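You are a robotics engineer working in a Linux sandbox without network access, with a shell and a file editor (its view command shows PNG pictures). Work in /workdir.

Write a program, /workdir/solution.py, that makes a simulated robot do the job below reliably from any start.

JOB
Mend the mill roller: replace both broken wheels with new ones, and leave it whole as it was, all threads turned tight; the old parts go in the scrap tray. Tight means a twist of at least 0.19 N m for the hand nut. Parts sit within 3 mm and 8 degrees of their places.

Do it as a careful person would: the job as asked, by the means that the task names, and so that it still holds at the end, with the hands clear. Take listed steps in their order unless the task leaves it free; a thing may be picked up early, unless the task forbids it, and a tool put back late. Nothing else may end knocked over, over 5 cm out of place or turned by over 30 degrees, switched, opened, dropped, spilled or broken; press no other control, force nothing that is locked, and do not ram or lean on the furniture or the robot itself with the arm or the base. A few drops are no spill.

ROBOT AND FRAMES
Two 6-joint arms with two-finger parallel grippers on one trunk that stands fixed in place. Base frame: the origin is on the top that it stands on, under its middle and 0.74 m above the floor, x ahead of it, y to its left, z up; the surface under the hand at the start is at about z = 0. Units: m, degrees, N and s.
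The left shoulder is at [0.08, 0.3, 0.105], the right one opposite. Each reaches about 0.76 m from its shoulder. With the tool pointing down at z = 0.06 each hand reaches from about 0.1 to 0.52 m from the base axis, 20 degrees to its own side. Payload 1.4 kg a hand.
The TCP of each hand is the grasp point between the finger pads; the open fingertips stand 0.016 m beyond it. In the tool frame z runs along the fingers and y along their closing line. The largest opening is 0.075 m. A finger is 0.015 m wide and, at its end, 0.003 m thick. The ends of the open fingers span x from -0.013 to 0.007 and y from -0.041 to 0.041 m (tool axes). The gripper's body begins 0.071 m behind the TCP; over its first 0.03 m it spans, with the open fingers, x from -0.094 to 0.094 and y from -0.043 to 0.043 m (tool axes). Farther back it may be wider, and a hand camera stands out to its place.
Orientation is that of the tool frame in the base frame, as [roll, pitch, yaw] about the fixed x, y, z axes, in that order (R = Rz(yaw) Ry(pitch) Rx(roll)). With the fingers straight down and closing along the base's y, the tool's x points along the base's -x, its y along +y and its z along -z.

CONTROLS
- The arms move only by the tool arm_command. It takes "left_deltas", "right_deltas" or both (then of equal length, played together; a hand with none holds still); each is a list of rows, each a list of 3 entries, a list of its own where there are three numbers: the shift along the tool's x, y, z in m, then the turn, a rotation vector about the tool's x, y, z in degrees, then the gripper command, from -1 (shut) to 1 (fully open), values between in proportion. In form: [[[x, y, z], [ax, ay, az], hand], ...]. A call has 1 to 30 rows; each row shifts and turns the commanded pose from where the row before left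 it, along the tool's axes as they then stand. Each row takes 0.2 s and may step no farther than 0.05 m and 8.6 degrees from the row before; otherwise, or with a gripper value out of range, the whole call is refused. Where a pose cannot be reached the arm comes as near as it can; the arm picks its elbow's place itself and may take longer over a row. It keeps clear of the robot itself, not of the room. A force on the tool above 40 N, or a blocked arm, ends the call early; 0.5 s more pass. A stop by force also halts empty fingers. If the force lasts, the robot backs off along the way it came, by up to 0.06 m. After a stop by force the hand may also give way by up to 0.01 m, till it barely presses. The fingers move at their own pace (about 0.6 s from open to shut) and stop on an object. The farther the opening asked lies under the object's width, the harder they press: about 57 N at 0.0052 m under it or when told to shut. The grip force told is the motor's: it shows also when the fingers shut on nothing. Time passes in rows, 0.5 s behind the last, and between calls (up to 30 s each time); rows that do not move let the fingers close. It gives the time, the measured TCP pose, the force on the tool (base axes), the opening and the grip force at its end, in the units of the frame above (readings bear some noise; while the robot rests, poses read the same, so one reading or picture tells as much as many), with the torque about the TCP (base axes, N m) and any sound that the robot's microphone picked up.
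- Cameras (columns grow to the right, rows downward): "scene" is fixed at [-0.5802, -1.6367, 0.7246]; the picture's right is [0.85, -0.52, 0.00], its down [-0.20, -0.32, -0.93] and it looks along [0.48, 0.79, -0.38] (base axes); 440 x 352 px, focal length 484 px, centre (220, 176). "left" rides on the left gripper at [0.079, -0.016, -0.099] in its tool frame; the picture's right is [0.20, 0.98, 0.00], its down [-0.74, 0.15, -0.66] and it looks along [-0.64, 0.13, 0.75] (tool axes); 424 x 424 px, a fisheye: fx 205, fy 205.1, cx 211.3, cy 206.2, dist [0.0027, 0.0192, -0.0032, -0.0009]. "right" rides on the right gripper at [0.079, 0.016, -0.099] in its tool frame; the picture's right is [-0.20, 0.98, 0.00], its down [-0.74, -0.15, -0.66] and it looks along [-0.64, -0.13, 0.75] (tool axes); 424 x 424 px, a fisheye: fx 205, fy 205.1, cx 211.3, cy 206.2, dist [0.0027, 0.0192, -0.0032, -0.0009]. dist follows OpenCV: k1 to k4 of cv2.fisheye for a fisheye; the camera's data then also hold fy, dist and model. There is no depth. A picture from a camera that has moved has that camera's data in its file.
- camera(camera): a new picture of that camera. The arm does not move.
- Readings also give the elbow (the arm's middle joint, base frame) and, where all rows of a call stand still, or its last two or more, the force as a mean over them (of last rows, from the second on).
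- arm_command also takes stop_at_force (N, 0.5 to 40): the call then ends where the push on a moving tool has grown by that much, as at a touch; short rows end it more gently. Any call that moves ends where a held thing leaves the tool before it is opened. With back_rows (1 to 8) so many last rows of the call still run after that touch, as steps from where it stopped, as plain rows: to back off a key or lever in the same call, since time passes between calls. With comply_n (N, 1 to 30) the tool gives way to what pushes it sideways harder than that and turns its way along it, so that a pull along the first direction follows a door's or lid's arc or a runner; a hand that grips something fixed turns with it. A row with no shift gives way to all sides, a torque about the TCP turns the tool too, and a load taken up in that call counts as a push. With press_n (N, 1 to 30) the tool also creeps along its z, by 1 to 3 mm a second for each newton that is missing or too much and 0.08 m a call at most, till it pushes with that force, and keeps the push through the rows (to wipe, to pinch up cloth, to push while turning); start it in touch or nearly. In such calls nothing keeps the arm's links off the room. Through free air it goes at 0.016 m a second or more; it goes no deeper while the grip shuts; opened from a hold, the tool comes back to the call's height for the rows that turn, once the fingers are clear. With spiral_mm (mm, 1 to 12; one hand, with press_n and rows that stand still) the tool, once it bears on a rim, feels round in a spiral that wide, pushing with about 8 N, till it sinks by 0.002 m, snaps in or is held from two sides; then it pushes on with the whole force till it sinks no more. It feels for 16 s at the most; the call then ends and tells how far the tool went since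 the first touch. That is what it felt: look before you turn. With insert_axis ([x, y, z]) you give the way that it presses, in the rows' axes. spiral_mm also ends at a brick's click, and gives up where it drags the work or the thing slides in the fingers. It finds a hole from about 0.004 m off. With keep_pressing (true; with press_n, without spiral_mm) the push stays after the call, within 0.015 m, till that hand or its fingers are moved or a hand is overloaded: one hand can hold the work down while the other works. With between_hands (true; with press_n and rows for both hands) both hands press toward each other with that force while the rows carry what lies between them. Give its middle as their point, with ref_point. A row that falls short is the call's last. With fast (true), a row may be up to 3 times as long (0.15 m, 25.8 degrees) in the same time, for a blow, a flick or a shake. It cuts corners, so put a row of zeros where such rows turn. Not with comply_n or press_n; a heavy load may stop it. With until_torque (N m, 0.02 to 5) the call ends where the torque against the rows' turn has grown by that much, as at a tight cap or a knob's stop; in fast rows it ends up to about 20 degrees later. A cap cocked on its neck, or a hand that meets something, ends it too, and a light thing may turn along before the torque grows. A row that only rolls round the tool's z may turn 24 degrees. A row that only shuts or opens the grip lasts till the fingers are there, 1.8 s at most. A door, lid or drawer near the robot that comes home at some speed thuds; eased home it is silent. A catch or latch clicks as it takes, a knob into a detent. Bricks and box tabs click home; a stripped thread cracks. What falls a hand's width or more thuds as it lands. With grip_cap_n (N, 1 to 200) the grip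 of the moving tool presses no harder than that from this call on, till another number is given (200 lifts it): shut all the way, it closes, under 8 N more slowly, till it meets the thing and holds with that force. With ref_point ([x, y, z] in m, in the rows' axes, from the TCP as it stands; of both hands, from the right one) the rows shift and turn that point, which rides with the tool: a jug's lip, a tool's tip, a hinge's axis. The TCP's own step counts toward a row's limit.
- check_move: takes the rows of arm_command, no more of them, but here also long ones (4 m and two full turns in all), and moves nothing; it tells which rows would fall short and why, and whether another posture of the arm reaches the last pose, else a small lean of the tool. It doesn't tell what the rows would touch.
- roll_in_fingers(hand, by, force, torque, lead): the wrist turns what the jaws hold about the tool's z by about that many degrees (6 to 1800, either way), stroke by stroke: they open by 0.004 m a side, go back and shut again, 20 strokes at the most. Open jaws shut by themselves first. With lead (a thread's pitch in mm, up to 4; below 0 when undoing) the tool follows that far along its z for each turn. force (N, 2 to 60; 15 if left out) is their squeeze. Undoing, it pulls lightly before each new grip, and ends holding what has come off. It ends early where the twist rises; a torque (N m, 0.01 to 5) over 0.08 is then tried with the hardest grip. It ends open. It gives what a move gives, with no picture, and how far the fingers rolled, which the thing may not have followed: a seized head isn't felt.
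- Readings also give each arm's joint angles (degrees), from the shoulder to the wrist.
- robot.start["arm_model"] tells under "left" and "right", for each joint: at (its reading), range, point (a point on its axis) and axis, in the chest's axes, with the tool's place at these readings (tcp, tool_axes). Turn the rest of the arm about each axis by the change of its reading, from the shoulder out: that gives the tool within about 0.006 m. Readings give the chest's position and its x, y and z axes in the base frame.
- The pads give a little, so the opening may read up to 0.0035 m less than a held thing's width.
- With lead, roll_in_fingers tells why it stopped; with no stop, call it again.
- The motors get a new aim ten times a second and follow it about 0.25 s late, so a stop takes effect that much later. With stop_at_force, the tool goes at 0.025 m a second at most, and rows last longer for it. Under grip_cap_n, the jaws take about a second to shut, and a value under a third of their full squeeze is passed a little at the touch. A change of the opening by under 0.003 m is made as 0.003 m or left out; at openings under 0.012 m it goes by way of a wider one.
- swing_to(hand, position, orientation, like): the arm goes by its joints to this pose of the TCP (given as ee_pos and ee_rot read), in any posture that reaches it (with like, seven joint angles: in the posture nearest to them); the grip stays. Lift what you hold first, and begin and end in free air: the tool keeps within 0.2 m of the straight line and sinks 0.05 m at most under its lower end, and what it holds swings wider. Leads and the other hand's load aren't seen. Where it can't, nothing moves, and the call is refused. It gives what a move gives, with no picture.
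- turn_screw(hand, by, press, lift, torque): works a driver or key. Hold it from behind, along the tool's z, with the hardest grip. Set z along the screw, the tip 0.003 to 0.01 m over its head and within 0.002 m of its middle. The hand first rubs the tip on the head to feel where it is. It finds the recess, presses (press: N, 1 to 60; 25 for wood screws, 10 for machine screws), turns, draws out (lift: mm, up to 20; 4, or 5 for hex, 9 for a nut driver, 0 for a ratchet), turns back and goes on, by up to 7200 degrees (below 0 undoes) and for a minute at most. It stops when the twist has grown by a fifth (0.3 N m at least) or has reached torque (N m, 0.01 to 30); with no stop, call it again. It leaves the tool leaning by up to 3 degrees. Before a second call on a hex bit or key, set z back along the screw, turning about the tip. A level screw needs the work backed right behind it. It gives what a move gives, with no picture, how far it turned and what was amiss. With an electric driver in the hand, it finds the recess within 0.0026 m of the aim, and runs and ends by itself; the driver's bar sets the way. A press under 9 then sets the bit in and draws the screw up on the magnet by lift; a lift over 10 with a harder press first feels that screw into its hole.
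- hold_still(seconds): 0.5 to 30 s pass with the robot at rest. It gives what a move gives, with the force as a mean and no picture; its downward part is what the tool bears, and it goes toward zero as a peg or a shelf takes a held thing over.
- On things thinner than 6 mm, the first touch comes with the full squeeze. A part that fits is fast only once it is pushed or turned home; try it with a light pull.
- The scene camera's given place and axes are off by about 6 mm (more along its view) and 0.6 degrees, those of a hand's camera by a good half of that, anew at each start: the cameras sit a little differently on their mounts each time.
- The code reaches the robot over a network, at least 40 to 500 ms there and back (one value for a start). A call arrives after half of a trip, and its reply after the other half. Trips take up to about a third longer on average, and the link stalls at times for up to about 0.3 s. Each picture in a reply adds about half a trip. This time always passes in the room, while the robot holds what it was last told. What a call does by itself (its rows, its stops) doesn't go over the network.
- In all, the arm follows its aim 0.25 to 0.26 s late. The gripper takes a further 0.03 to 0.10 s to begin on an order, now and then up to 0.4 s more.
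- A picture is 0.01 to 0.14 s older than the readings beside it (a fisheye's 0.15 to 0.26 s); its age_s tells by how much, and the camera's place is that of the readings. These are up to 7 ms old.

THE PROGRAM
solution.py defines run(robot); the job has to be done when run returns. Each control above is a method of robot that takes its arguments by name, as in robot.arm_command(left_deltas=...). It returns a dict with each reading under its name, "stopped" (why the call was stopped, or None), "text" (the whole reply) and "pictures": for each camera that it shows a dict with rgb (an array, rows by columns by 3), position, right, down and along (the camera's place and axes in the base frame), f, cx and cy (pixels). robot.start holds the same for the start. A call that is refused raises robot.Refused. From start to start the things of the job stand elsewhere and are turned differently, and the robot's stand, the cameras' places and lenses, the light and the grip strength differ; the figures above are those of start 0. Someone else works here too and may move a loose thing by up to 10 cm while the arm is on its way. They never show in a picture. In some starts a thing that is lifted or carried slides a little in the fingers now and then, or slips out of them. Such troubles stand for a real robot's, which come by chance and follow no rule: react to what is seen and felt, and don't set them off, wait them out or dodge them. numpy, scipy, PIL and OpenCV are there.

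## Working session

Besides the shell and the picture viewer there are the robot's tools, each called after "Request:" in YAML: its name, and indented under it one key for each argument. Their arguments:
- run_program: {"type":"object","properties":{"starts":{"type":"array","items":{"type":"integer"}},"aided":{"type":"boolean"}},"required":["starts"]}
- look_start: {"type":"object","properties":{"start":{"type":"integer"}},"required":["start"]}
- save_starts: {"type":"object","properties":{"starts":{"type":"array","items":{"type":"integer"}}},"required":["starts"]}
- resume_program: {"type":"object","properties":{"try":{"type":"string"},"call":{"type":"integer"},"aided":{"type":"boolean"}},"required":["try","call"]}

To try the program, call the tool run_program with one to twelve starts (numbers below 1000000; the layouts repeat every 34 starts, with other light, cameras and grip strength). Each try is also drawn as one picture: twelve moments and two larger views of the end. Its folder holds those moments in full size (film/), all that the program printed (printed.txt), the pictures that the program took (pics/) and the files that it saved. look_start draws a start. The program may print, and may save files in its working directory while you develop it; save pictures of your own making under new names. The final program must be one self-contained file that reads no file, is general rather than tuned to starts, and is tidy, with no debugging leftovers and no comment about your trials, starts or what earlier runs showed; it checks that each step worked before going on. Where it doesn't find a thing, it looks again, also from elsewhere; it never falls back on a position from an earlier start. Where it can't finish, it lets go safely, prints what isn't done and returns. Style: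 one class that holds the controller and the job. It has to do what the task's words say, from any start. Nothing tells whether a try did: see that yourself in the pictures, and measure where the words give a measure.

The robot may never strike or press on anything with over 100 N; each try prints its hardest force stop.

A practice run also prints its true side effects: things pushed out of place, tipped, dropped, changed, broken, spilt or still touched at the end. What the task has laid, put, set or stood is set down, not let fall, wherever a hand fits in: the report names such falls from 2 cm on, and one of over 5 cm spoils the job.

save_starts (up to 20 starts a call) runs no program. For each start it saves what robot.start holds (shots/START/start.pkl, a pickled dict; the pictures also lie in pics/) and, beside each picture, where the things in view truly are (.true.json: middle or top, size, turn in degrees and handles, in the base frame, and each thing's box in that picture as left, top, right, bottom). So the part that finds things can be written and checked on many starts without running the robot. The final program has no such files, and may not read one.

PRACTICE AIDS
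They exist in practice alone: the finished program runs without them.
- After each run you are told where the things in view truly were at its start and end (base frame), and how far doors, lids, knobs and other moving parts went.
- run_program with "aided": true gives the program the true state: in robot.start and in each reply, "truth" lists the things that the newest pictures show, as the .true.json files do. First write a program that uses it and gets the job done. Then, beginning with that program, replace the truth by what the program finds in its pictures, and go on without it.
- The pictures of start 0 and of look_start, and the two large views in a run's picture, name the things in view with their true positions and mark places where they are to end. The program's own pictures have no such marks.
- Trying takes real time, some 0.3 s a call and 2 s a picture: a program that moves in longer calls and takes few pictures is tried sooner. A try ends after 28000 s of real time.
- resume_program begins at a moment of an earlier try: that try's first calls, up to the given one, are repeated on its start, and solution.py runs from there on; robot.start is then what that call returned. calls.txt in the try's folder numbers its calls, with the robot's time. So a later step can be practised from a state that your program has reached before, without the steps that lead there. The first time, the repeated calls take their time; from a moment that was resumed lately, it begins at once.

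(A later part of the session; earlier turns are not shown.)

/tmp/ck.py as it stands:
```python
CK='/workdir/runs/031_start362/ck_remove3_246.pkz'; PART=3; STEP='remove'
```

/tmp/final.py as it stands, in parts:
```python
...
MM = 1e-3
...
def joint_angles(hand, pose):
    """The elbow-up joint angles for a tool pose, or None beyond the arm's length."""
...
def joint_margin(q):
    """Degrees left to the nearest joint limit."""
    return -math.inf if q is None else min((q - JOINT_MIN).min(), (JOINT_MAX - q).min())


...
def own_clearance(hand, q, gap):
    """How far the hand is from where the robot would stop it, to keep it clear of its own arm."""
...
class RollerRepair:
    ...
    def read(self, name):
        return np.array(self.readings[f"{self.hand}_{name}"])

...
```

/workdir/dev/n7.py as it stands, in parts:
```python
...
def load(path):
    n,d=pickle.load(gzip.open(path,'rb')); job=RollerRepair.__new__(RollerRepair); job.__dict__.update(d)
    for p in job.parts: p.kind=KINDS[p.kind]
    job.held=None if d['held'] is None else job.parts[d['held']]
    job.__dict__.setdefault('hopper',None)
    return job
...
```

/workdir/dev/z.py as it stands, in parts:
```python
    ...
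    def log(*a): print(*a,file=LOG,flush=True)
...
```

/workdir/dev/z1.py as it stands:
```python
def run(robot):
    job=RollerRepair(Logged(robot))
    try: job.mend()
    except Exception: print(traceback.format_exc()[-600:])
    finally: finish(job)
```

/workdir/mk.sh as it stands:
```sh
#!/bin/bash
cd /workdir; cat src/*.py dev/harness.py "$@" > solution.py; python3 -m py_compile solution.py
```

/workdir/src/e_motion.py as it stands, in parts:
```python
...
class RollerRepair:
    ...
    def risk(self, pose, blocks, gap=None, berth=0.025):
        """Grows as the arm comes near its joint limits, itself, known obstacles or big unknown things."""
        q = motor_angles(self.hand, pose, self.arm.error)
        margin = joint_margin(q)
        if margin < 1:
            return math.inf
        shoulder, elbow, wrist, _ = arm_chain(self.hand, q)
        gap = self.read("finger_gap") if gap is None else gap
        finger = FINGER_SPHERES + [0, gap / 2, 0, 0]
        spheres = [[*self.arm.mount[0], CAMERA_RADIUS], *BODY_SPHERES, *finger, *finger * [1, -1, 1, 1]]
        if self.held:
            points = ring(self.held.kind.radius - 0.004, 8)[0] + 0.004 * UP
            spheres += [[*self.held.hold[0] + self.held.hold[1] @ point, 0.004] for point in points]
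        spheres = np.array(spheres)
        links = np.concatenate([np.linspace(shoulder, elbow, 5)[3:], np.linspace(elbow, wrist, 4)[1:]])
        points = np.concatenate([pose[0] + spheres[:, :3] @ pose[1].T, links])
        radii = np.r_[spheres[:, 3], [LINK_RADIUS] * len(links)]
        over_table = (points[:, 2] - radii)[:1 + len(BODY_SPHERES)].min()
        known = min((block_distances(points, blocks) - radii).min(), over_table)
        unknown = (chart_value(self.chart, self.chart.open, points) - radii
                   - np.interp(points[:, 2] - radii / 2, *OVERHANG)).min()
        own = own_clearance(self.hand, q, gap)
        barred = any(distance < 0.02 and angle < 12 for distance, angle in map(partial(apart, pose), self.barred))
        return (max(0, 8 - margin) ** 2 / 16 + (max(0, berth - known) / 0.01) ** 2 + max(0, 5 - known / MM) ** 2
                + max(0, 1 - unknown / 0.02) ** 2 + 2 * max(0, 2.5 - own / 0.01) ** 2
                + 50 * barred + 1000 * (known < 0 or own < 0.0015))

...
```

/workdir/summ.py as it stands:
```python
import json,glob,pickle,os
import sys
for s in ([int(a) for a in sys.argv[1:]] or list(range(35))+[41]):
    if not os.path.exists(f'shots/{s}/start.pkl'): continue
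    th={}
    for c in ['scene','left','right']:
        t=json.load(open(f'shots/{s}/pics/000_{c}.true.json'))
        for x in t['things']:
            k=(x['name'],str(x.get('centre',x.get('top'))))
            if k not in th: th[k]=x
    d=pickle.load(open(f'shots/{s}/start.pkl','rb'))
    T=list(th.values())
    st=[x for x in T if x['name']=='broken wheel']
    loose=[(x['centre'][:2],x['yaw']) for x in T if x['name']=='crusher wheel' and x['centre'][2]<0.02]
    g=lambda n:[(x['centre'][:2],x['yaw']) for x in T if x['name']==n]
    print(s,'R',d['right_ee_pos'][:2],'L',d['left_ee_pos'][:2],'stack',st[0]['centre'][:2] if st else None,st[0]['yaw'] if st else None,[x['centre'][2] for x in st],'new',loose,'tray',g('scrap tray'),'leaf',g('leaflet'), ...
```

```bash
cd /workdir && ls runs/033_start426/ | head -30 && printf "CK='/workdir/runs/033_start426/ck_mount6_275.pkz'; PART=6; STEP='mount'\n" > /tmp/ck.py && ./mk.sh dev/z.py /tmp/ck.py dev/r2.py && tail -12 solution.py
```

```text
calls.txt
ck_end.pkz
ck_mount6_275.pkz
ck_mount6_283.pkz
ck_mount6_290.pkz
ck_mount6_296.pkz
ck_mount6_300.pkz
ck_mount6_304.pkz
ck_mount6_311.pkz
ck_mount6_317.pkz
ck_mount6_323.pkz
ck_mount6_329.pkz
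ck_mount6_335.pkz
ck_mount6_341.pkz
ck_remove0_44.pkz
ck_remove1_197.pkz
ck_remove2_214.pkz
ck_remove3_228.pkz
ck_remove4_245.pkz
ck_remove5_258.pkz
ex.pkl
film
film.png
log.pkl
pics
printed.txt
solution.py
trace.txt
def fit_pose(*a,**k):
    FITS.append(_fp(*a,**k)); return FITS[-1]
EX=[]; LOG=open('trace.txt','w')
instrument()
CK='/workdir/runs/033_start426/ck_mount6_275.pkz'; PART=6; STEP='mount'
def run(robot):
    job=revive(robot,CK)
    try:
        part=job.parts[PART]
        print(job.persist(partial(getattr(job,STEP),part)), job.persist(job.withdraw))
    except Exception: print(traceback.format_exc()[-900:])
    finally: finish(job)
```

Request:
resume_program:
  try: "033_start426"
  call: 275

```text
start 426: the program ran to its end; ended at 532 s after 29 calls; force stops 0; side effects: none; picture: runs/036_start426/film.png
truly, at the start (base frame, m): crusher wheel middle [0.225, -0.2, 0.034], turned -90.0 degrees; spacer middle [0.225, -0.2, 0.048], turned -90.0 degrees; crusher wheel middle [0.225, -0.2, 0.061], turned -90.0 degrees; spacer middle [0.225, -0.2, 0.075], turned -90.0 degrees; crusher wheel middle [0.134, -0.204, 0.009], turned -57.0 degrees; spacer middle [0.225, -0.2, 0.101], turned -90.0 degrees; crusher wheel middle [0.27, -0.032, 0.009], turned 5.0 degrees; spacer middle [0.225, -0.2, 0.128], turned -90.0 degrees; drive gear middle [0.225, -0.2, 0.141], turned -90.0 degrees; hand nut middle [0.223, -0.2, 0.163], turned -90.0 degrees; broken wheel middle [0.225, -0.2, 0.088], turned -90.0 degrees; broken wheel middle [0.225, -0.2, 0.115], turned -90.0 degrees; scrap top [0.19, -0.5, 0.004], turned -90.0 degrees; apple mill hopper middle [0.5, 0.24, 0.072], turned -82.0 degrees; leaflet middle [0.422, -0.556, 0.133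], turned -75.0 degrees; scrap tray middle [0.19, -0.5, 0.015], turned -90.0 degrees
truly, at the end (base frame, m): crusher wheel middle [0.225, -0.2, 0.035], turned -90.0 degrees; spacer middle [0.225, -0.2, 0.048], turned -90.0 degrees; crusher wheel middle [0.225, -0.2, 0.061], turned -90.0 degrees; spacer middle [0.225, -0.2, 0.075], turned -90.0 degrees; crusher wheel middle [0.225, -0.2, 0.088], turned 0.0 degrees; spacer middle [0.119, 0.037, 0.005], turned -40.0 degrees; crusher wheel middle [0.27, -0.032, 0.009], turned 5.0 degrees; spacer middle [0.411, -0.205, 0.005], turned -105.0 degrees; drive gear middle [0.099, -0.082, 0.008], turned -55.0 degrees; hand nut middle [0.177, -0.043, 0.014], turned -132.0 degrees; broken wheel middle [0.189, -0.465, 0.013], turned 158.0 degrees; broken wheel middle [0.191, -0.537, 0.013], turned 164.0 degrees; scrap top [0.19, -0.5, 0.004], turned -90.0 degrees; scrap tray middle [0.19, -0.5, 0.015], turned -90.0 degrees; apple mill hopper middle [0.5, 0.24, 0.072], turned -82.0 degrees
True True
```

```bash
cd /workdir && cat runs/036_start426/trace.txt | cut -c1-200; cat runs/036_start426/calls.txt | tail -32 | cut -c1-200
```

```text
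 275  480s == mount new wheel 6
 276  481s grasp new wheel roll -88 lean -15
 278  488s examine#0 new wheel exp (134.2 -206.1 0.0|0.0 t0.0) got (133.6 -205.7 -0.6|32.5 t0.4) share 1.00 good 113 
 278  488s grasp new wheel roll -56 lean 10
 281  498s examine#1 new wheel exp (133.6 -205.7 -0.6|32.5 t0.0) got (134.3 -204.8 0.3|32.7 t0.4) share 0.97 good 100 
 287  505s press (2,) {'rows': 5}  [-0.6  0.2  1.1]
 288  506s take gap 30.6 at (134.3 -204.8 3.8|32.7 t0.0) hold [ 2.86 -0.   23.92]
 291  513s examine#2 new wheel HELD (225.9 -201.4 171.9|88.8 t2.5) got (227.1 -199.6 168.8|88.0 t3.5) share 0.80 good 90 
 293  515s examine#3 new wheel HELD (225.4 -199.9 169.5|90.4 t3.7) got (225.1 -200.3 169.7|90.1 t3.4) share 0.83 good 94 
 298  522s press (6,) {'rows': 10} (225.1 -200.8 141.0|89.6 t0.1) [2.9 1.2 0.8]
 300  526s press (6,) {} (224.9 -201.3 78.9|89.6 t0.1) [1.8 1.7 6.1]
273 477.6 s arm_command
274 478.8 s arm_command
275 480.0 s arm_command
276 481.2 s arm_command
277 488.4 s arm_command
278 488.5 s camera
279 496.7 s arm_command
280 497.7 s arm_command
281 497.8 s camera
282 499.1 s arm_command
283 500.1 s arm_command
284 501.1 s arm_command
285 502.1 s arm_command
286 503.2 s arm_command
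287 504.8 s arm_command
288 506.2 s arm_command
289 508.2 s arm_command
290 513.1 s arm_command
291 513.2 s camera
292 514.6 s arm_command
293 514.7 s camera
294 515.8 s arm_command
295 517.0 s arm_command
296 518.0 s arm_command
297 519.0 s arm_command
298 521.5 s arm_command
299 523.5 s arm_command
300 525.7 s arm_command
301 527.3 s arm_command
302 528.9 s arm_command
303 530.1 s arm_command
304 532.1 s arm_command
```

```bash
cd /workdir && python3 -c "
import pickle
L=pickle.load(open('runs/036_start426/log.pkl','rb'))
print(len(L))
for i,d in enumerate(L[:14]):
    print(276+i, {k:v for k,v in d.items() if k in ('right_ee_pos','right_ee_rot','right_force','stopped','right_finger_gap') or 'reach' in k or 'short' in k})
print(L[11]['text'])
"; cat /tmp/s9.py; cat /tmp/o1.py; cat dev/n7.py | head -40
```

```text
30
276 {'stopped': None, 'right_ee_pos': [0.1905, -0.4627, 0.0789], 'right_ee_rot': [-179.4, 15.4, 97.0], 'right_force': [-0.1, -0.7, -2.0], 'right_finger_gap': 0.0445}
277 {'stopped': None, 'right_ee_pos': [0.1906, -0.4626, 0.0798], 'right_ee_rot': [-179.3, 15.7, 97.2], 'right_force': [0.1, -0.5, 0.2], 'right_finger_gap': 0.0416}
278 {'stopped': None, 'right_ee_pos': [0.1333, -0.2121, 0.0835], 'right_ee_rot': [-179.1, -15.9, 142.6], 'right_force': [0.7, -0.8, 1.9], 'right_finger_gap': 0.0416}
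279 {'stopped': None}
280 {'stopped': None, 'right_ee_pos': [0.1319, -0.203, 0.0509], 'right_ee_rot': [-179.8, 9.5, 175.7], 'right_force': [1.1, -0.9, 2.4], 'right_finger_gap': 0.0416}
281 {'stopped': None, 'right_ee_pos': [0.1318, -0.203, 0.0509], 'right_ee_rot': [-179.8, 9.5, 175.7], 'right_force': [0.4, -0.5, 1.1], 'right_finger_gap': 0.0416}
282 {'stopped': None}
283 {'stopped': None, 'right_ee_pos': [0.1328, -0.2039, 0.0286], 'right_ee_rot': [179.8, 9.3, 175.0], 'right_force': [0.1, 0.9, 1.4], 'right_finger_gap': 0.0416}
284 {'stopped': None, 'right_ee_pos': [0.1316, -0.204, 0.0267], 'right_ee_rot': [179.9, 9.3, 175.5], 'right_force': [0.8, -0.2, 1.2], 'right_finger_gap': 0.0416}
285 {'stopped': None, 'right_ee_pos': [0.1316, -0.2041, 0.0263], 'right_ee_rot': [-179.8, 9.2, 175.5], 'right_force': [0.9, -0.3, -0.3], 'right_finger_gap': 0.0416}
286 {'stopped': None, 'right_ee_pos': [0.1324, -0.2035, 0.0269], 'right_ee_rot': [-179.8, 9.1, 175.4], 'right_force': [-1.8, 0.4, -1.4], 'right_finger_gap': 0.0416}
287 {'stopped': None, 'right_ee_pos': [0.1326, -0.2028, 0.0274], 'right_ee_rot': [-179.8, 9.1, 175.6], 'right_force': [-0.1, 0.2, 0.5], 'right_finger_gap': 0.0374}
288 {'stopped': None, 'right_ee_pos': [0.1322, -0.2034, 0.0262], 'right_ee_rot': [-179.8, 9.1, 175.6], 'right_force': [-0.6, 0.2, 1.1], 'right_finger_gap': 0.0374}
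289 {'stopped': None, 'right_ee_pos': [0.1334, -0.2037, 0.0261], 'right_ee_rot': [180.0, 9.2, 175.4], 'right_force': [0.2, 1.6, 0.5], 'right_finger_gap': 0.0306}
time_s: 503.2
left_ee_pos: [0.2577, 0.4976, 0.3278]
left_ee_rot: [180.0, 38.9, -134.9]
left_force: [1.0, -0.1, 0.9]
left_mean force: [1.1, 0.33, 1.9]
left_ft_torque: [0.01, 0.03, 0.0]
left_finger_gap: 0.0751
left_grasp_force: 0.1
left_joint angles: [-45.0, -8.2, 0.0, 67.8, 81.6, 90.0, 0.0]
left_elbow: [0.0468, 0.2871, 0.3661]
right_ee_pos: [0.1326, -0.2028, 0.0274]
right_ee_rot: [-179.8, 9.1, 175.6]
right_force: [-0.1, 0.2, 0.5]
right_mean force: [-0.67, -0.73, -0.59]
right_ft_torque: [0.01, -0.04, 0.01]
right_finger_gap: 0.0374
right_grasp_force: 0.0
right_joint angles: [47.1, -32.4, 0.0, 149.0, 57.9, 97.3, 51.1]
right_elbow: [-0.0231, -0.3891, 0.3281]
right joints allow a turn about the tool's z of: [20.0, -30.0]
chest position: [-0.0002, 0.0002, 0.105]
chest axes: [[1.0, 0.0, 0.0], [0.0, 1.0, 0.0], [0.0, 0.0, 1.0]]
exec(open('/workdir/dev/n7.py').read().split("\nif __name__")[0])
d='/workdir/runs/033_start426'
job=load(d+'/ck_mount6_283.pkz'); job.barred=[]; part=job.parts[6]; blocks=job.blocks([part])
place=np.array([0.134,-0.2055,0.0]); az=azimuth('right',place)
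out=pickle.load(open('/workdir/runs/035_start426/chk.pkl','rb'))
T={(r,l):('X' if 'body' in t else '.')+'%3.0f'%(min(own_clearance('right',joint_angles('right',p),0.0415) for p in mp)/MM)+'%5.0f'%min(999,job.strain(grasp(NEW_WHEEL,level_pose(place),az+r,l),blocks,0.0415,LIFT)) for r,l,mp,t,g in out if r is not None}
print('     '+' '.join('%9d'%l for l in range(-25,25,5)))
for roll in range(-112,-60,6): print('%4d '%roll+' '.join('%9s'%T.get((roll,l),'') for l in range(-25,25,5)))
for s,h,l in job.grasps(part.kind,part.pose,blocks,LIFT)[:12]:
    g=grasp(part.kind,part.pose,h,l); m=job.mountings(part,compose(invert(g),part.pose))[0][0]
    print('s %.1f m %.1f roll %.0f lean %d'%(s,m,wrap(h-azimuth('right',g[0])),l))
exec(open('/workdir/dev/off.py').read().split("if __name__")[0])
import subprocess,re,ast
for line in subprocess.run(['python3','/workdir/summ.py',*map(str,[*range(34),143,177])],capture_output=True,text=True).stdout.strip().split('\n'):
    n=int(line.split()[0]); m=re.search(r'stack (\[.*?\]) (\S+) .* new (\[.*\]) tray (\[.*?\)\]) leaf .* hop (\[.*\])',line)
    if not m: print(n,'?'); continue
    hop=ast.literal_eval(m[5]); res=[]
    for use in (0,1):
        job,_=mk(n); tr=ast.literal_eval(m[4])[0]; setup(job,level_pose(ast.literal_eval(m[1]),float(m[2])),level_pose(*tr))
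        if use and hop: job.hopper=level_pose(*hop[0])
        job.parts=[]
        for p,y in ast.literal_eval(m[3]):
            job.parts.append(new_part(NEW_WHEEL,0.08)); job.parts[-1].pose=level_pose(p,y)
        out=[]
        for p in job.parts:
            try:
                h,l=job.best_grasp(p,True); g=grasp(p.kind,p.pose,h,l); s=job.strain(g,job.blocks([p]),p.kind.opening,LIFT)
                ms=job.mountings(p,compose(invert(g),p.pose))[0][0]
                out.append('r%.2f roll %4.0f lean %3d s %5.1f m %5.1f'%(np.linalg.norm(p.pose[0]-FOOT[job.hand]),wrap(h-azimuth(job.hand,p.pose[0])),l,s,ms))
            except (RuntimeError,InterruptedError) as e: out.append(str(e))
        res.append(' | '.join(out))
    print(n,res[1],'' if res[0]==res[1] else '   <-- was '+res[0],flush=True)
import sys,gzip
exec(open('/workdir/dev/off.py').read().split("if __name__")[0])
def kname(k): return k.name+(' %d'%k.tilt if k.tilt else '')+(' F' if k is FALLEN_WHEEL else '')
KINDS={kname(k):k for k in (NEW_WHEEL,OLD_WHEEL,FALLEN_WHEEL,RING,DRIVE_GEAR,HAND_NUT,*RESTING_NUTS[1:])}
def load(path):
    n,d=pickle.load(gzip.open(path,'rb')); job=RollerRepair.__new__(RollerRepair); job.__dict__.update(d)
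    for p in job.parts: p.kind=KINDS[p.kind]
    job.held=None if d['held'] is None else job.parts[d['held']]
    job.__dict__.setdefault('hopper',None)
    return job
def terms(self,pose,blocks,gap):
    q = motor_angles(self.hand, pose, self.arm.error)
    margin = joint_margin(q)
    if q is None: return None
    shoulder, elbow, wrist, read = arm_chain(self.hand, q)
    centres = read[0] + SELF_SPHERES[:, :3] * [1, INWARD[self.hand], 1] @ read[1].T
    own = (np.linalg.norm(centres - np.linspace(shoulder, elbow, 14)[:, None], axis=-1) - SELF_SPHERES[:, 3]).min()
    return q,margin,own/MM,self.risk(pose,blocks,gap)
if __name__=='__main__':
  job=load('/workdir/runs/024_start41/ck_remove0_42.pkz')
  az=azimuth(job.hand,job.roller[0]); print(az,np.linalg.norm(job.roller[0]-FOOT[job.hand]))
  blocks=job.blocks([job.roller])
  for lean in (0,10,15,20,25,30,35,40):
    print('lean',lean)
    for roll in range(-90,91,15):
        g=grasp(HAND_NUT,level_pose(job.roller[0],az+roll,NUT_SEAT),az+roll,lean)
        t=[terms(job,shifted(g,r*UP),blocks,NUT_OPENING) for r in (0,0.018)]
        print('  ',roll,*[('q %s m %.0f own %.0f risk %.1f'%x if x else None) for x in t])
```

```bash
cd /workdir && grep -h "take gap 3[01]" runs/033_start*/trace.txt | cut -c1-110 | head -60; cat > /tmp/a1.py <<'E'
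exec(open('/workdir/dev/n7.py').read().split("\nif __name__")[0])
L=pickle.load(open('runs/036_start426/log.pkl','rb'))
for d in L[5:15]:
    if 'right_ee_pos' in d:
        pose=(np.array(d['right_ee_pos']),Rotation.from_euler('xyz',d['right_ee_rot'],degrees=True).as_matrix())
        q=joint_angles('right',pose); print(q.round(1), d['right_joint angles'], own_clearance('right',q,d['right_finger_gap'])/MM, joint_margin(q))
E
python3 /tmp/a1.py
```

```text
 234  441s take gap 30.6 at (235.1 -195.4 109.2|-89.5 t0.0) hold [ 1.91 -0.   24.3 ]
 269  507s take gap 30.6 at (235.1 -195.4 83.0|-89.5 t0.0) hold [ 2.77 -0.   24.16]
 288  544s take gap 30.6 at (233.5 -78.8 3.9|-11.8 t0.0) hold [ 1.25  0.   24.51]
 336  624s take gap 30.6 at (375.5 -104.0 0.7|29.3 t0.0) hold [ 2.69  0.   24.14]
 234  422s take gap 30.5 at (210.3 -201.8 108.3|-89.6 t0.0) hold [ 2.77  0.   24.34]
 268  485s take gap 30.7 at (210.3 -201.8 81.9|-89.6 t0.0) hold [ 2.44  0.   24.06]
 288  522s take gap 30.7 at (166.5 22.6 -1.3|30.2 t0.0) hold [ 1.11  0.   24.55]
 334  602s take gap 30.7 at (103.6 -150.3 4.0|-33.4 t0.0) hold [ 1.53 -0.   23.62]
 191  358s take gap 31.0 at (204.3 -149.0 108.1|90.2 t0.0) hold [ 1.29  0.   24.91]
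 220  411s take gap 31.0 at (204.3 -149.0 81.9|90.2 t0.0) hold [ 2.85  0.   24.13]
 240  446s take gap 30.6 at (179.1 204.3 -1.2|-41.9 t0.0) hold [ 3.21 -0.   25.13]
 289  518s take gap 30.2 at (99.0 -36.8 1.0|-14.2 t0.0) hold [ 2.91  0.   24.83]
 239  404s take gap 30.7 at (233.9 -144.2 109.0|-89.6 t0.0) hold [ 2.27 -0.   23.94]
 275  464s take gap 30.7 at (233.9 -144.2 82.9|-89.6 t0.0) hold [ 2.21  0.   24.5 ]
 294  497s take gap 31.0 at (270.4 75.2 2.2|9.1 t0.0) hold [ 1.68 -0.   25.22]
 342  571s take gap 30.7 at (413.4 20.8 4.1|27.0 t0.0) hold [ 3.43 -0.   24.29]
 251  456s take gap 30.6 at (194.2 162.4 109.5|45.7 t0.0) hold [ 1.8   0.   24.65]
 283  516s take gap 30.6 at (194.2 162.4 82.9|45.7 t0.0) hold [ 2.53  0.   24.15]
 302  552s take gap 30.6 at (185.7 5.9 2.4|-3.1 t0.0) hold [ 2.61  0.   24.53]
 345  626s take gap 30.6 at (100.7 58.3 2.2|-0.2 t0.0) hold [ 2.89 -0.   24.58]
 247  424s take gap 30.3 at (193.0 161.4 110.5|44.6 t0.0) hold [ 1.53  0.   24.52]
 279  481s take gap 30.7 at (193.0 161.4 82.2|44.6 t0.0) hold [ 1.53  0.   24.69]
 298  514s take gap 30.7 at (164.7 -66.8 -0.4|44.3 t0.0) hold [ 3.76  0.   24.7 ]
 343  584s take gap 30.3 at (273.0 38.1 0.6|43.7 t0.0) hold [ 3.51  0.   24.88]
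 238  407s take gap 30.4 at (224.1 -201.2 109.5|89.9 t0.0) hold [ 0.83  0.   24.78]
 268  465s take gap 30.4 at (224.1 -201.2 82.1|89.9 t0.0) hold [ 1.88  0.   24.33]
 246  412s take gap 31.0 at (220.7 -144.9 108.3|91.0 t0.0) hold [ 1.69  0.   24.44]
 278  468s take gap 31.0 at (220.7 -144.9 82.5|91.0 t0.0) hold [ 2.08  0.   24.6 ]
 298  504s take gap 30.4 at (236.2 64.1 1.4|-16.0 t0.0) hold [ 1.67  0.   24.46]
 347  576s take gap 30.2 at (71.7 -164.0 2.9|39.5 t0.0) hold [-0.49 -0.   23.64]
 377  628s take gap 30.6 at (171.5 -598.1 2.4|-96.0 t0.0) hold [ 1.56  0.   24.39]
 249  498s take gap 30.4 at (217.1 -194.9 108.7|-89.9 t0.0) hold [ 2.8   0.   24.36]
 280  564s take gap 30.4 at (217.1 -194.9 82.6|-89.9 t0.0) hold [ 2.56  0.   24.34]
 306  620s take gap 30.8 at (215.6 152.7 -9.7|2.6 t0.0) hold [ 2.57  0.   24.8 ]
 357  714s take gap 30.6 at (106.0 -142.6 3.0|10.0 t0.0) hold [ 0.28 -0.   24.05]
 246  424s take gap 30.8 at (226.1 -153.1 108.7|90.1 t0.0) hold [ 2.59  0.   24.15]
 274  477s take gap 30.8 at (226.1 -153.1 81.9|90.1 t0.0) hold [ 2.    0.   24.17]
 302  523s take gap 30.2 at (353.4 125.4 -4.4|9.7 t0.0) hold [ 7.41 -0.   25.24]
 348  596s take gap 30.5 at (17.7 -123.8 1.9|15.7 t0.0) hold [ 6.43  0.   24.54]
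 245  452s take gap 30.4 at (220.0 -196.6 109.5|-89.7 t0.0) hold [ 2.32  0.   24.31]
 277  514s take gap 30.4 at (220.0 -196.6 82.4|-89.7 t0.0) hold [ 1.46 -0.   24.83]
 298  556s take gap 30.4 at (141.4 188.2 -7.3|25.5 t0.0) hold [ 4.5  -0.   24.89]
 342  634s take gap 30.4 at (14.4 -105.6 2.5|35.3 t0.0) hold [ 4.62  0.   25.06]
[ 47.7 -34.  144.2  64.1  97.6  51.6] [47.7, -34.1, 0.0, 144.2, 64.1, 97.6, 51.6] 7.097191893167112 23.85798132818138
[ 46.5 -33.3 149.   58.3  97.1  51.1] [46.6, -33.2, 0.0, 149.0, 58.3, 97.2, 51.2] 8.391494778882457 26.004925688305065
[ 47.  -33.3 149.4  57.9  97.2  51.1] [47.1, -33.2, 0.0, 149.4, 57.9, 97.2, 51.2] 8.12800193680871 25.559952942691723
[ 47.1 -32.9 149.4  57.9  97.3  51.3] [47.1, -32.9, 0.0, 149.4, 57.9, 97.3, 51.2] 8.238509102270127 25.630483904003086
[ 46.9 -32.6 149.1  57.9  97.2  51.2] [46.9, -32.6, 0.0, 149.1, 57.9, 97.3, 51.1] 9.126710660773377 25.902202082547973
[ 47.1 -32.4 148.9  57.9  97.2  51.1] [47.1, -32.4, 0.0, 149.0, 57.9, 97.3, 51.1] 9.981073429484413 26.09169476092282
[ 47.  -32.5 149.2  57.7  97.2  51.1] [47.0, -32.4, 0.0, 149.2, 57.7, 97.3, 51.1] 9.433953441715756 25.75506299083989
[ 46.5 -32.6 149.3  57.5  97.1  50.7] [46.5, -32.6, 0.0, 149.3, 57.5, 97.2, 50.8] 11.322605985718006 25.68058047980861
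[ 47.3 -34.3 137.3  71.2  97.2  50.8] [47.4, -34.3, 0.0, 137.3, 71.2, 97.2, 51.0] 19.139182548777818 16.765779003044628
```

```bash
cd /workdir && head -20 dev/off.py && (time python3 /tmp/o1.py > /tmp/o1_a.txt) 2>&1 | grep real; cp src/e_motion.py /tmp/e_motion_bak.py; sed -i 's/own < 0.0015/own < 0.003/' src/e_motion.py && python3 /tmp/o1.py > /tmp/o1_b.txt; diff /tmp/o1_a.txt /tmp/o1_b.txt; cut -c1-120 /tmp/o1_b.txt
```

```text
import glob,pickle,sys,json,time
exec(''.join(open(_f).read() for _f in sorted(glob.glob('/workdir/src/*.py'))))
np.set_printoptions(precision=1,suppress=True,linewidth=170)


def tilt_of(pose):
    return math.degrees(math.acos(np.clip(pose[1][2, 2], -1, 1)))
def mk(n):
    S=pickle.load(open(f'/workdir/shots/{n}/start.pkl','rb')); job=RollerRepair(SimpleNamespace(start=S))
    return job,None
def setup(job,stack,tray):
    job.roller=stack; job.tray=tray
    job.hand=min(HANDS,key=lambda h:np.linalg.norm(stack[0]-FOOT[h])); job.chart=new_chart(FOOT[job.hand]); job.chart.open=np.ones(job.chart.seen.shape)
if __name__=='__main__':
  import subprocess,re,ast
  for line in subprocess.run(['python3','/workdir/summ.py',*sys.argv[1:]],capture_output=True,text=True).stdout.strip().split('\n'):
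    n=int(line.split()[0]); m=re.search(r'stack (\[.*?\]) (\S+) .* new (\[.*\]) tray (\[.*?\)\]) leaf',line)
    if not m: continue
    job,_=mk(n); tr=ast.literal_eval(m[4])[0]; setup(job,level_pose(ast.literal_eval(m[1]),float(m[2])),level_pose(*tr))
    job.parts=[new_part(NEW_WHEEL,s,level_pose(p,y)) for (p,y),s in zip(ast.literal_eval(m[3]),(0.08,0.08))]
real	1m7.784s
0 r0.39 roll   -1 lean  15 s   0.0 m   0.0 | r0.19 roll  -30 lean  15 s   0.6 m   0.1 
1 r0.27 roll  -20 lean  15 s   0.2 m   0.3 | r0.38 roll  -11 lean  15 s   0.1 m   0.2 
2 r0.25 roll    0 lean  20 s   0.8 m   0.4 | r0.39 roll   -4 lean  15 s   0.0 m   0.0 
3 r0.15 roll  -37 lean  10 s   1.9 m   0.8 | r0.31 roll  -11 lean  15 s   0.1 m   0.0 
4 r0.22 roll   -6 lean  15 s   0.0 m   0.2 | r0.41 roll   11 lean  15 s   0.1 m   0.1 
5 r0.38 roll   30 lean  15 s   0.6 m   0.0 | r0.46 roll  -13 lean  15 s   0.1 m   0.2 
6 r0.42 roll    7 lean  15 s   0.0 m   0.0 | r0.31 roll  -15 lean  15 s   0.1 m   0.2 
8 r0.27 roll  -11 lean  15 s   0.2 m   0.3 | r0.36 roll   14 lean  15 s   0.1 m   0.1 
9 r0.16 roll  -43 lean  15 s   1.2 m   0.5 | r0.35 roll   -4 lean  15 s   0.0 m   0.0 
10 r0.27 roll   16 lean  15 s   0.2 m   0.4 | r0.53 roll    9 lean  20 s   0.1 m   0.0 
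11 r0.42 roll   35 lean  25 s   0.9 m   0.4 | r0.42 roll  -10 lean  15 s   0.1 m   0.1 
12 ?
13 r0.32 roll   -7 lean  15 s   0.0 m   0.1 | r0.50 roll  -15 lean  15 s   0.1 m   0.4 
14 r0.32 roll   -3 lean  15 s   0.0 m   0.4 | r0.25 roll    1 lean  15 s   0.1 m   0.1 
15 r0.25 roll   11 lean  15 s   0.1 m   0.1 | r0.42 roll    9 lean  15 s   0.0 m   0.0 
16 r0.26 roll   13 lean  15 s   0.1 m   0.0 | r0.15 roll  -47 lean  15 s   2.2 m   0.6 
17 r0.39 roll   16 lean  15 s   0.2 m   0.1 | r0.34 roll   17 lean  15 s   0.4 m   0.1 
18 r0.12 roll  -61 lean  15 s  20.4 m   0.2 | r0.34 roll  -11 lean  15 s   0.1 m   0.0 
19 r0.38 roll   18 lean  15 s   0.2 m   0.1 | r0.34 roll   -2 lean  15 s   0.0 m   0.0 
20 r0.44 roll  -17 lean  20 s   0.4 m   0.1    <-- was r0.44 roll   -5 lean  15 s   0.0 m   0.0
21 r0.33 roll   25 lean  15 s   0.4 m   0.2 | r0.38 roll   14 lean  15 s   0.1 m   0.2 
22 r0.32 roll  -24 lean  15 s   0.5 m   0.4 
23 r0.38 roll   -6 lean  15 s   0.0 m   0.0 | r0.34 roll   -4 lean  15 s   0.0 m   0.4 
24 r0.41 roll  -20 lean  15 s   0.3 m   0.2 
25 r0.30 roll  -14 lean  15 s   0.1 m   0.1 | r0.53 roll    1 lean  25 s   0.0 m   0.8 
26 r0.47 roll  -21 lean  15 s   0.3 m   0.3 | r0.16 roll  -38 lean  15 s   1.2 m   0.0 
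27 r0.19 roll  -30 lean  20 s   1.2 m   0.2 | r0.45 roll   -2 lean  15 s   0.0 m   0.0 
28 r0.34 roll  -23 lean  15 s   0.3 m   0.2 | r0.41 roll   -6 lean  15 s   0.0 m   0.1 
29 r0.33 roll    5 lean  15 s   0.0 m   0.0 | r0.45 roll  -17 lean  15 s   0.2 m   0.3 
30 r0.40 roll  -11 lean  15 s   0.1 m   0.0 | r0.42 roll   29 lean  15 s   0.5 m   0.4 
31 r0.30 roll    4 lean  15 s   0.0 m   0.0 | r0.46 roll   14 lean  15 s   0.1 m   0.2 
32 r0.50 roll  -37 lean  15 s   2.9 m   0.1 | r0.20 roll   41 lean  25 s   1.8 m   0.6 
33 r0.33 roll  -28 lean  15 s   0.5 m   0.5 | r0.33 roll    7 lean  15 s   0.0 m   0.0 
143 r0.52 roll  -12 lean  20 s   1.8 m   4.9 | r0.22 roll  -51 lean  15 s   5.3 m   3.8 
177 r0.52 roll  -12 lean  20 s   1.8 m   4.9 | r0.22 roll  -51 lean  15 s   5.3 m   3.8 
```

```bash
cd /workdir && ./mk.sh dev/z.py dev/z1.py && rm -rf src_v8 && cp -r src src_v8
```

```text
(no output)
```

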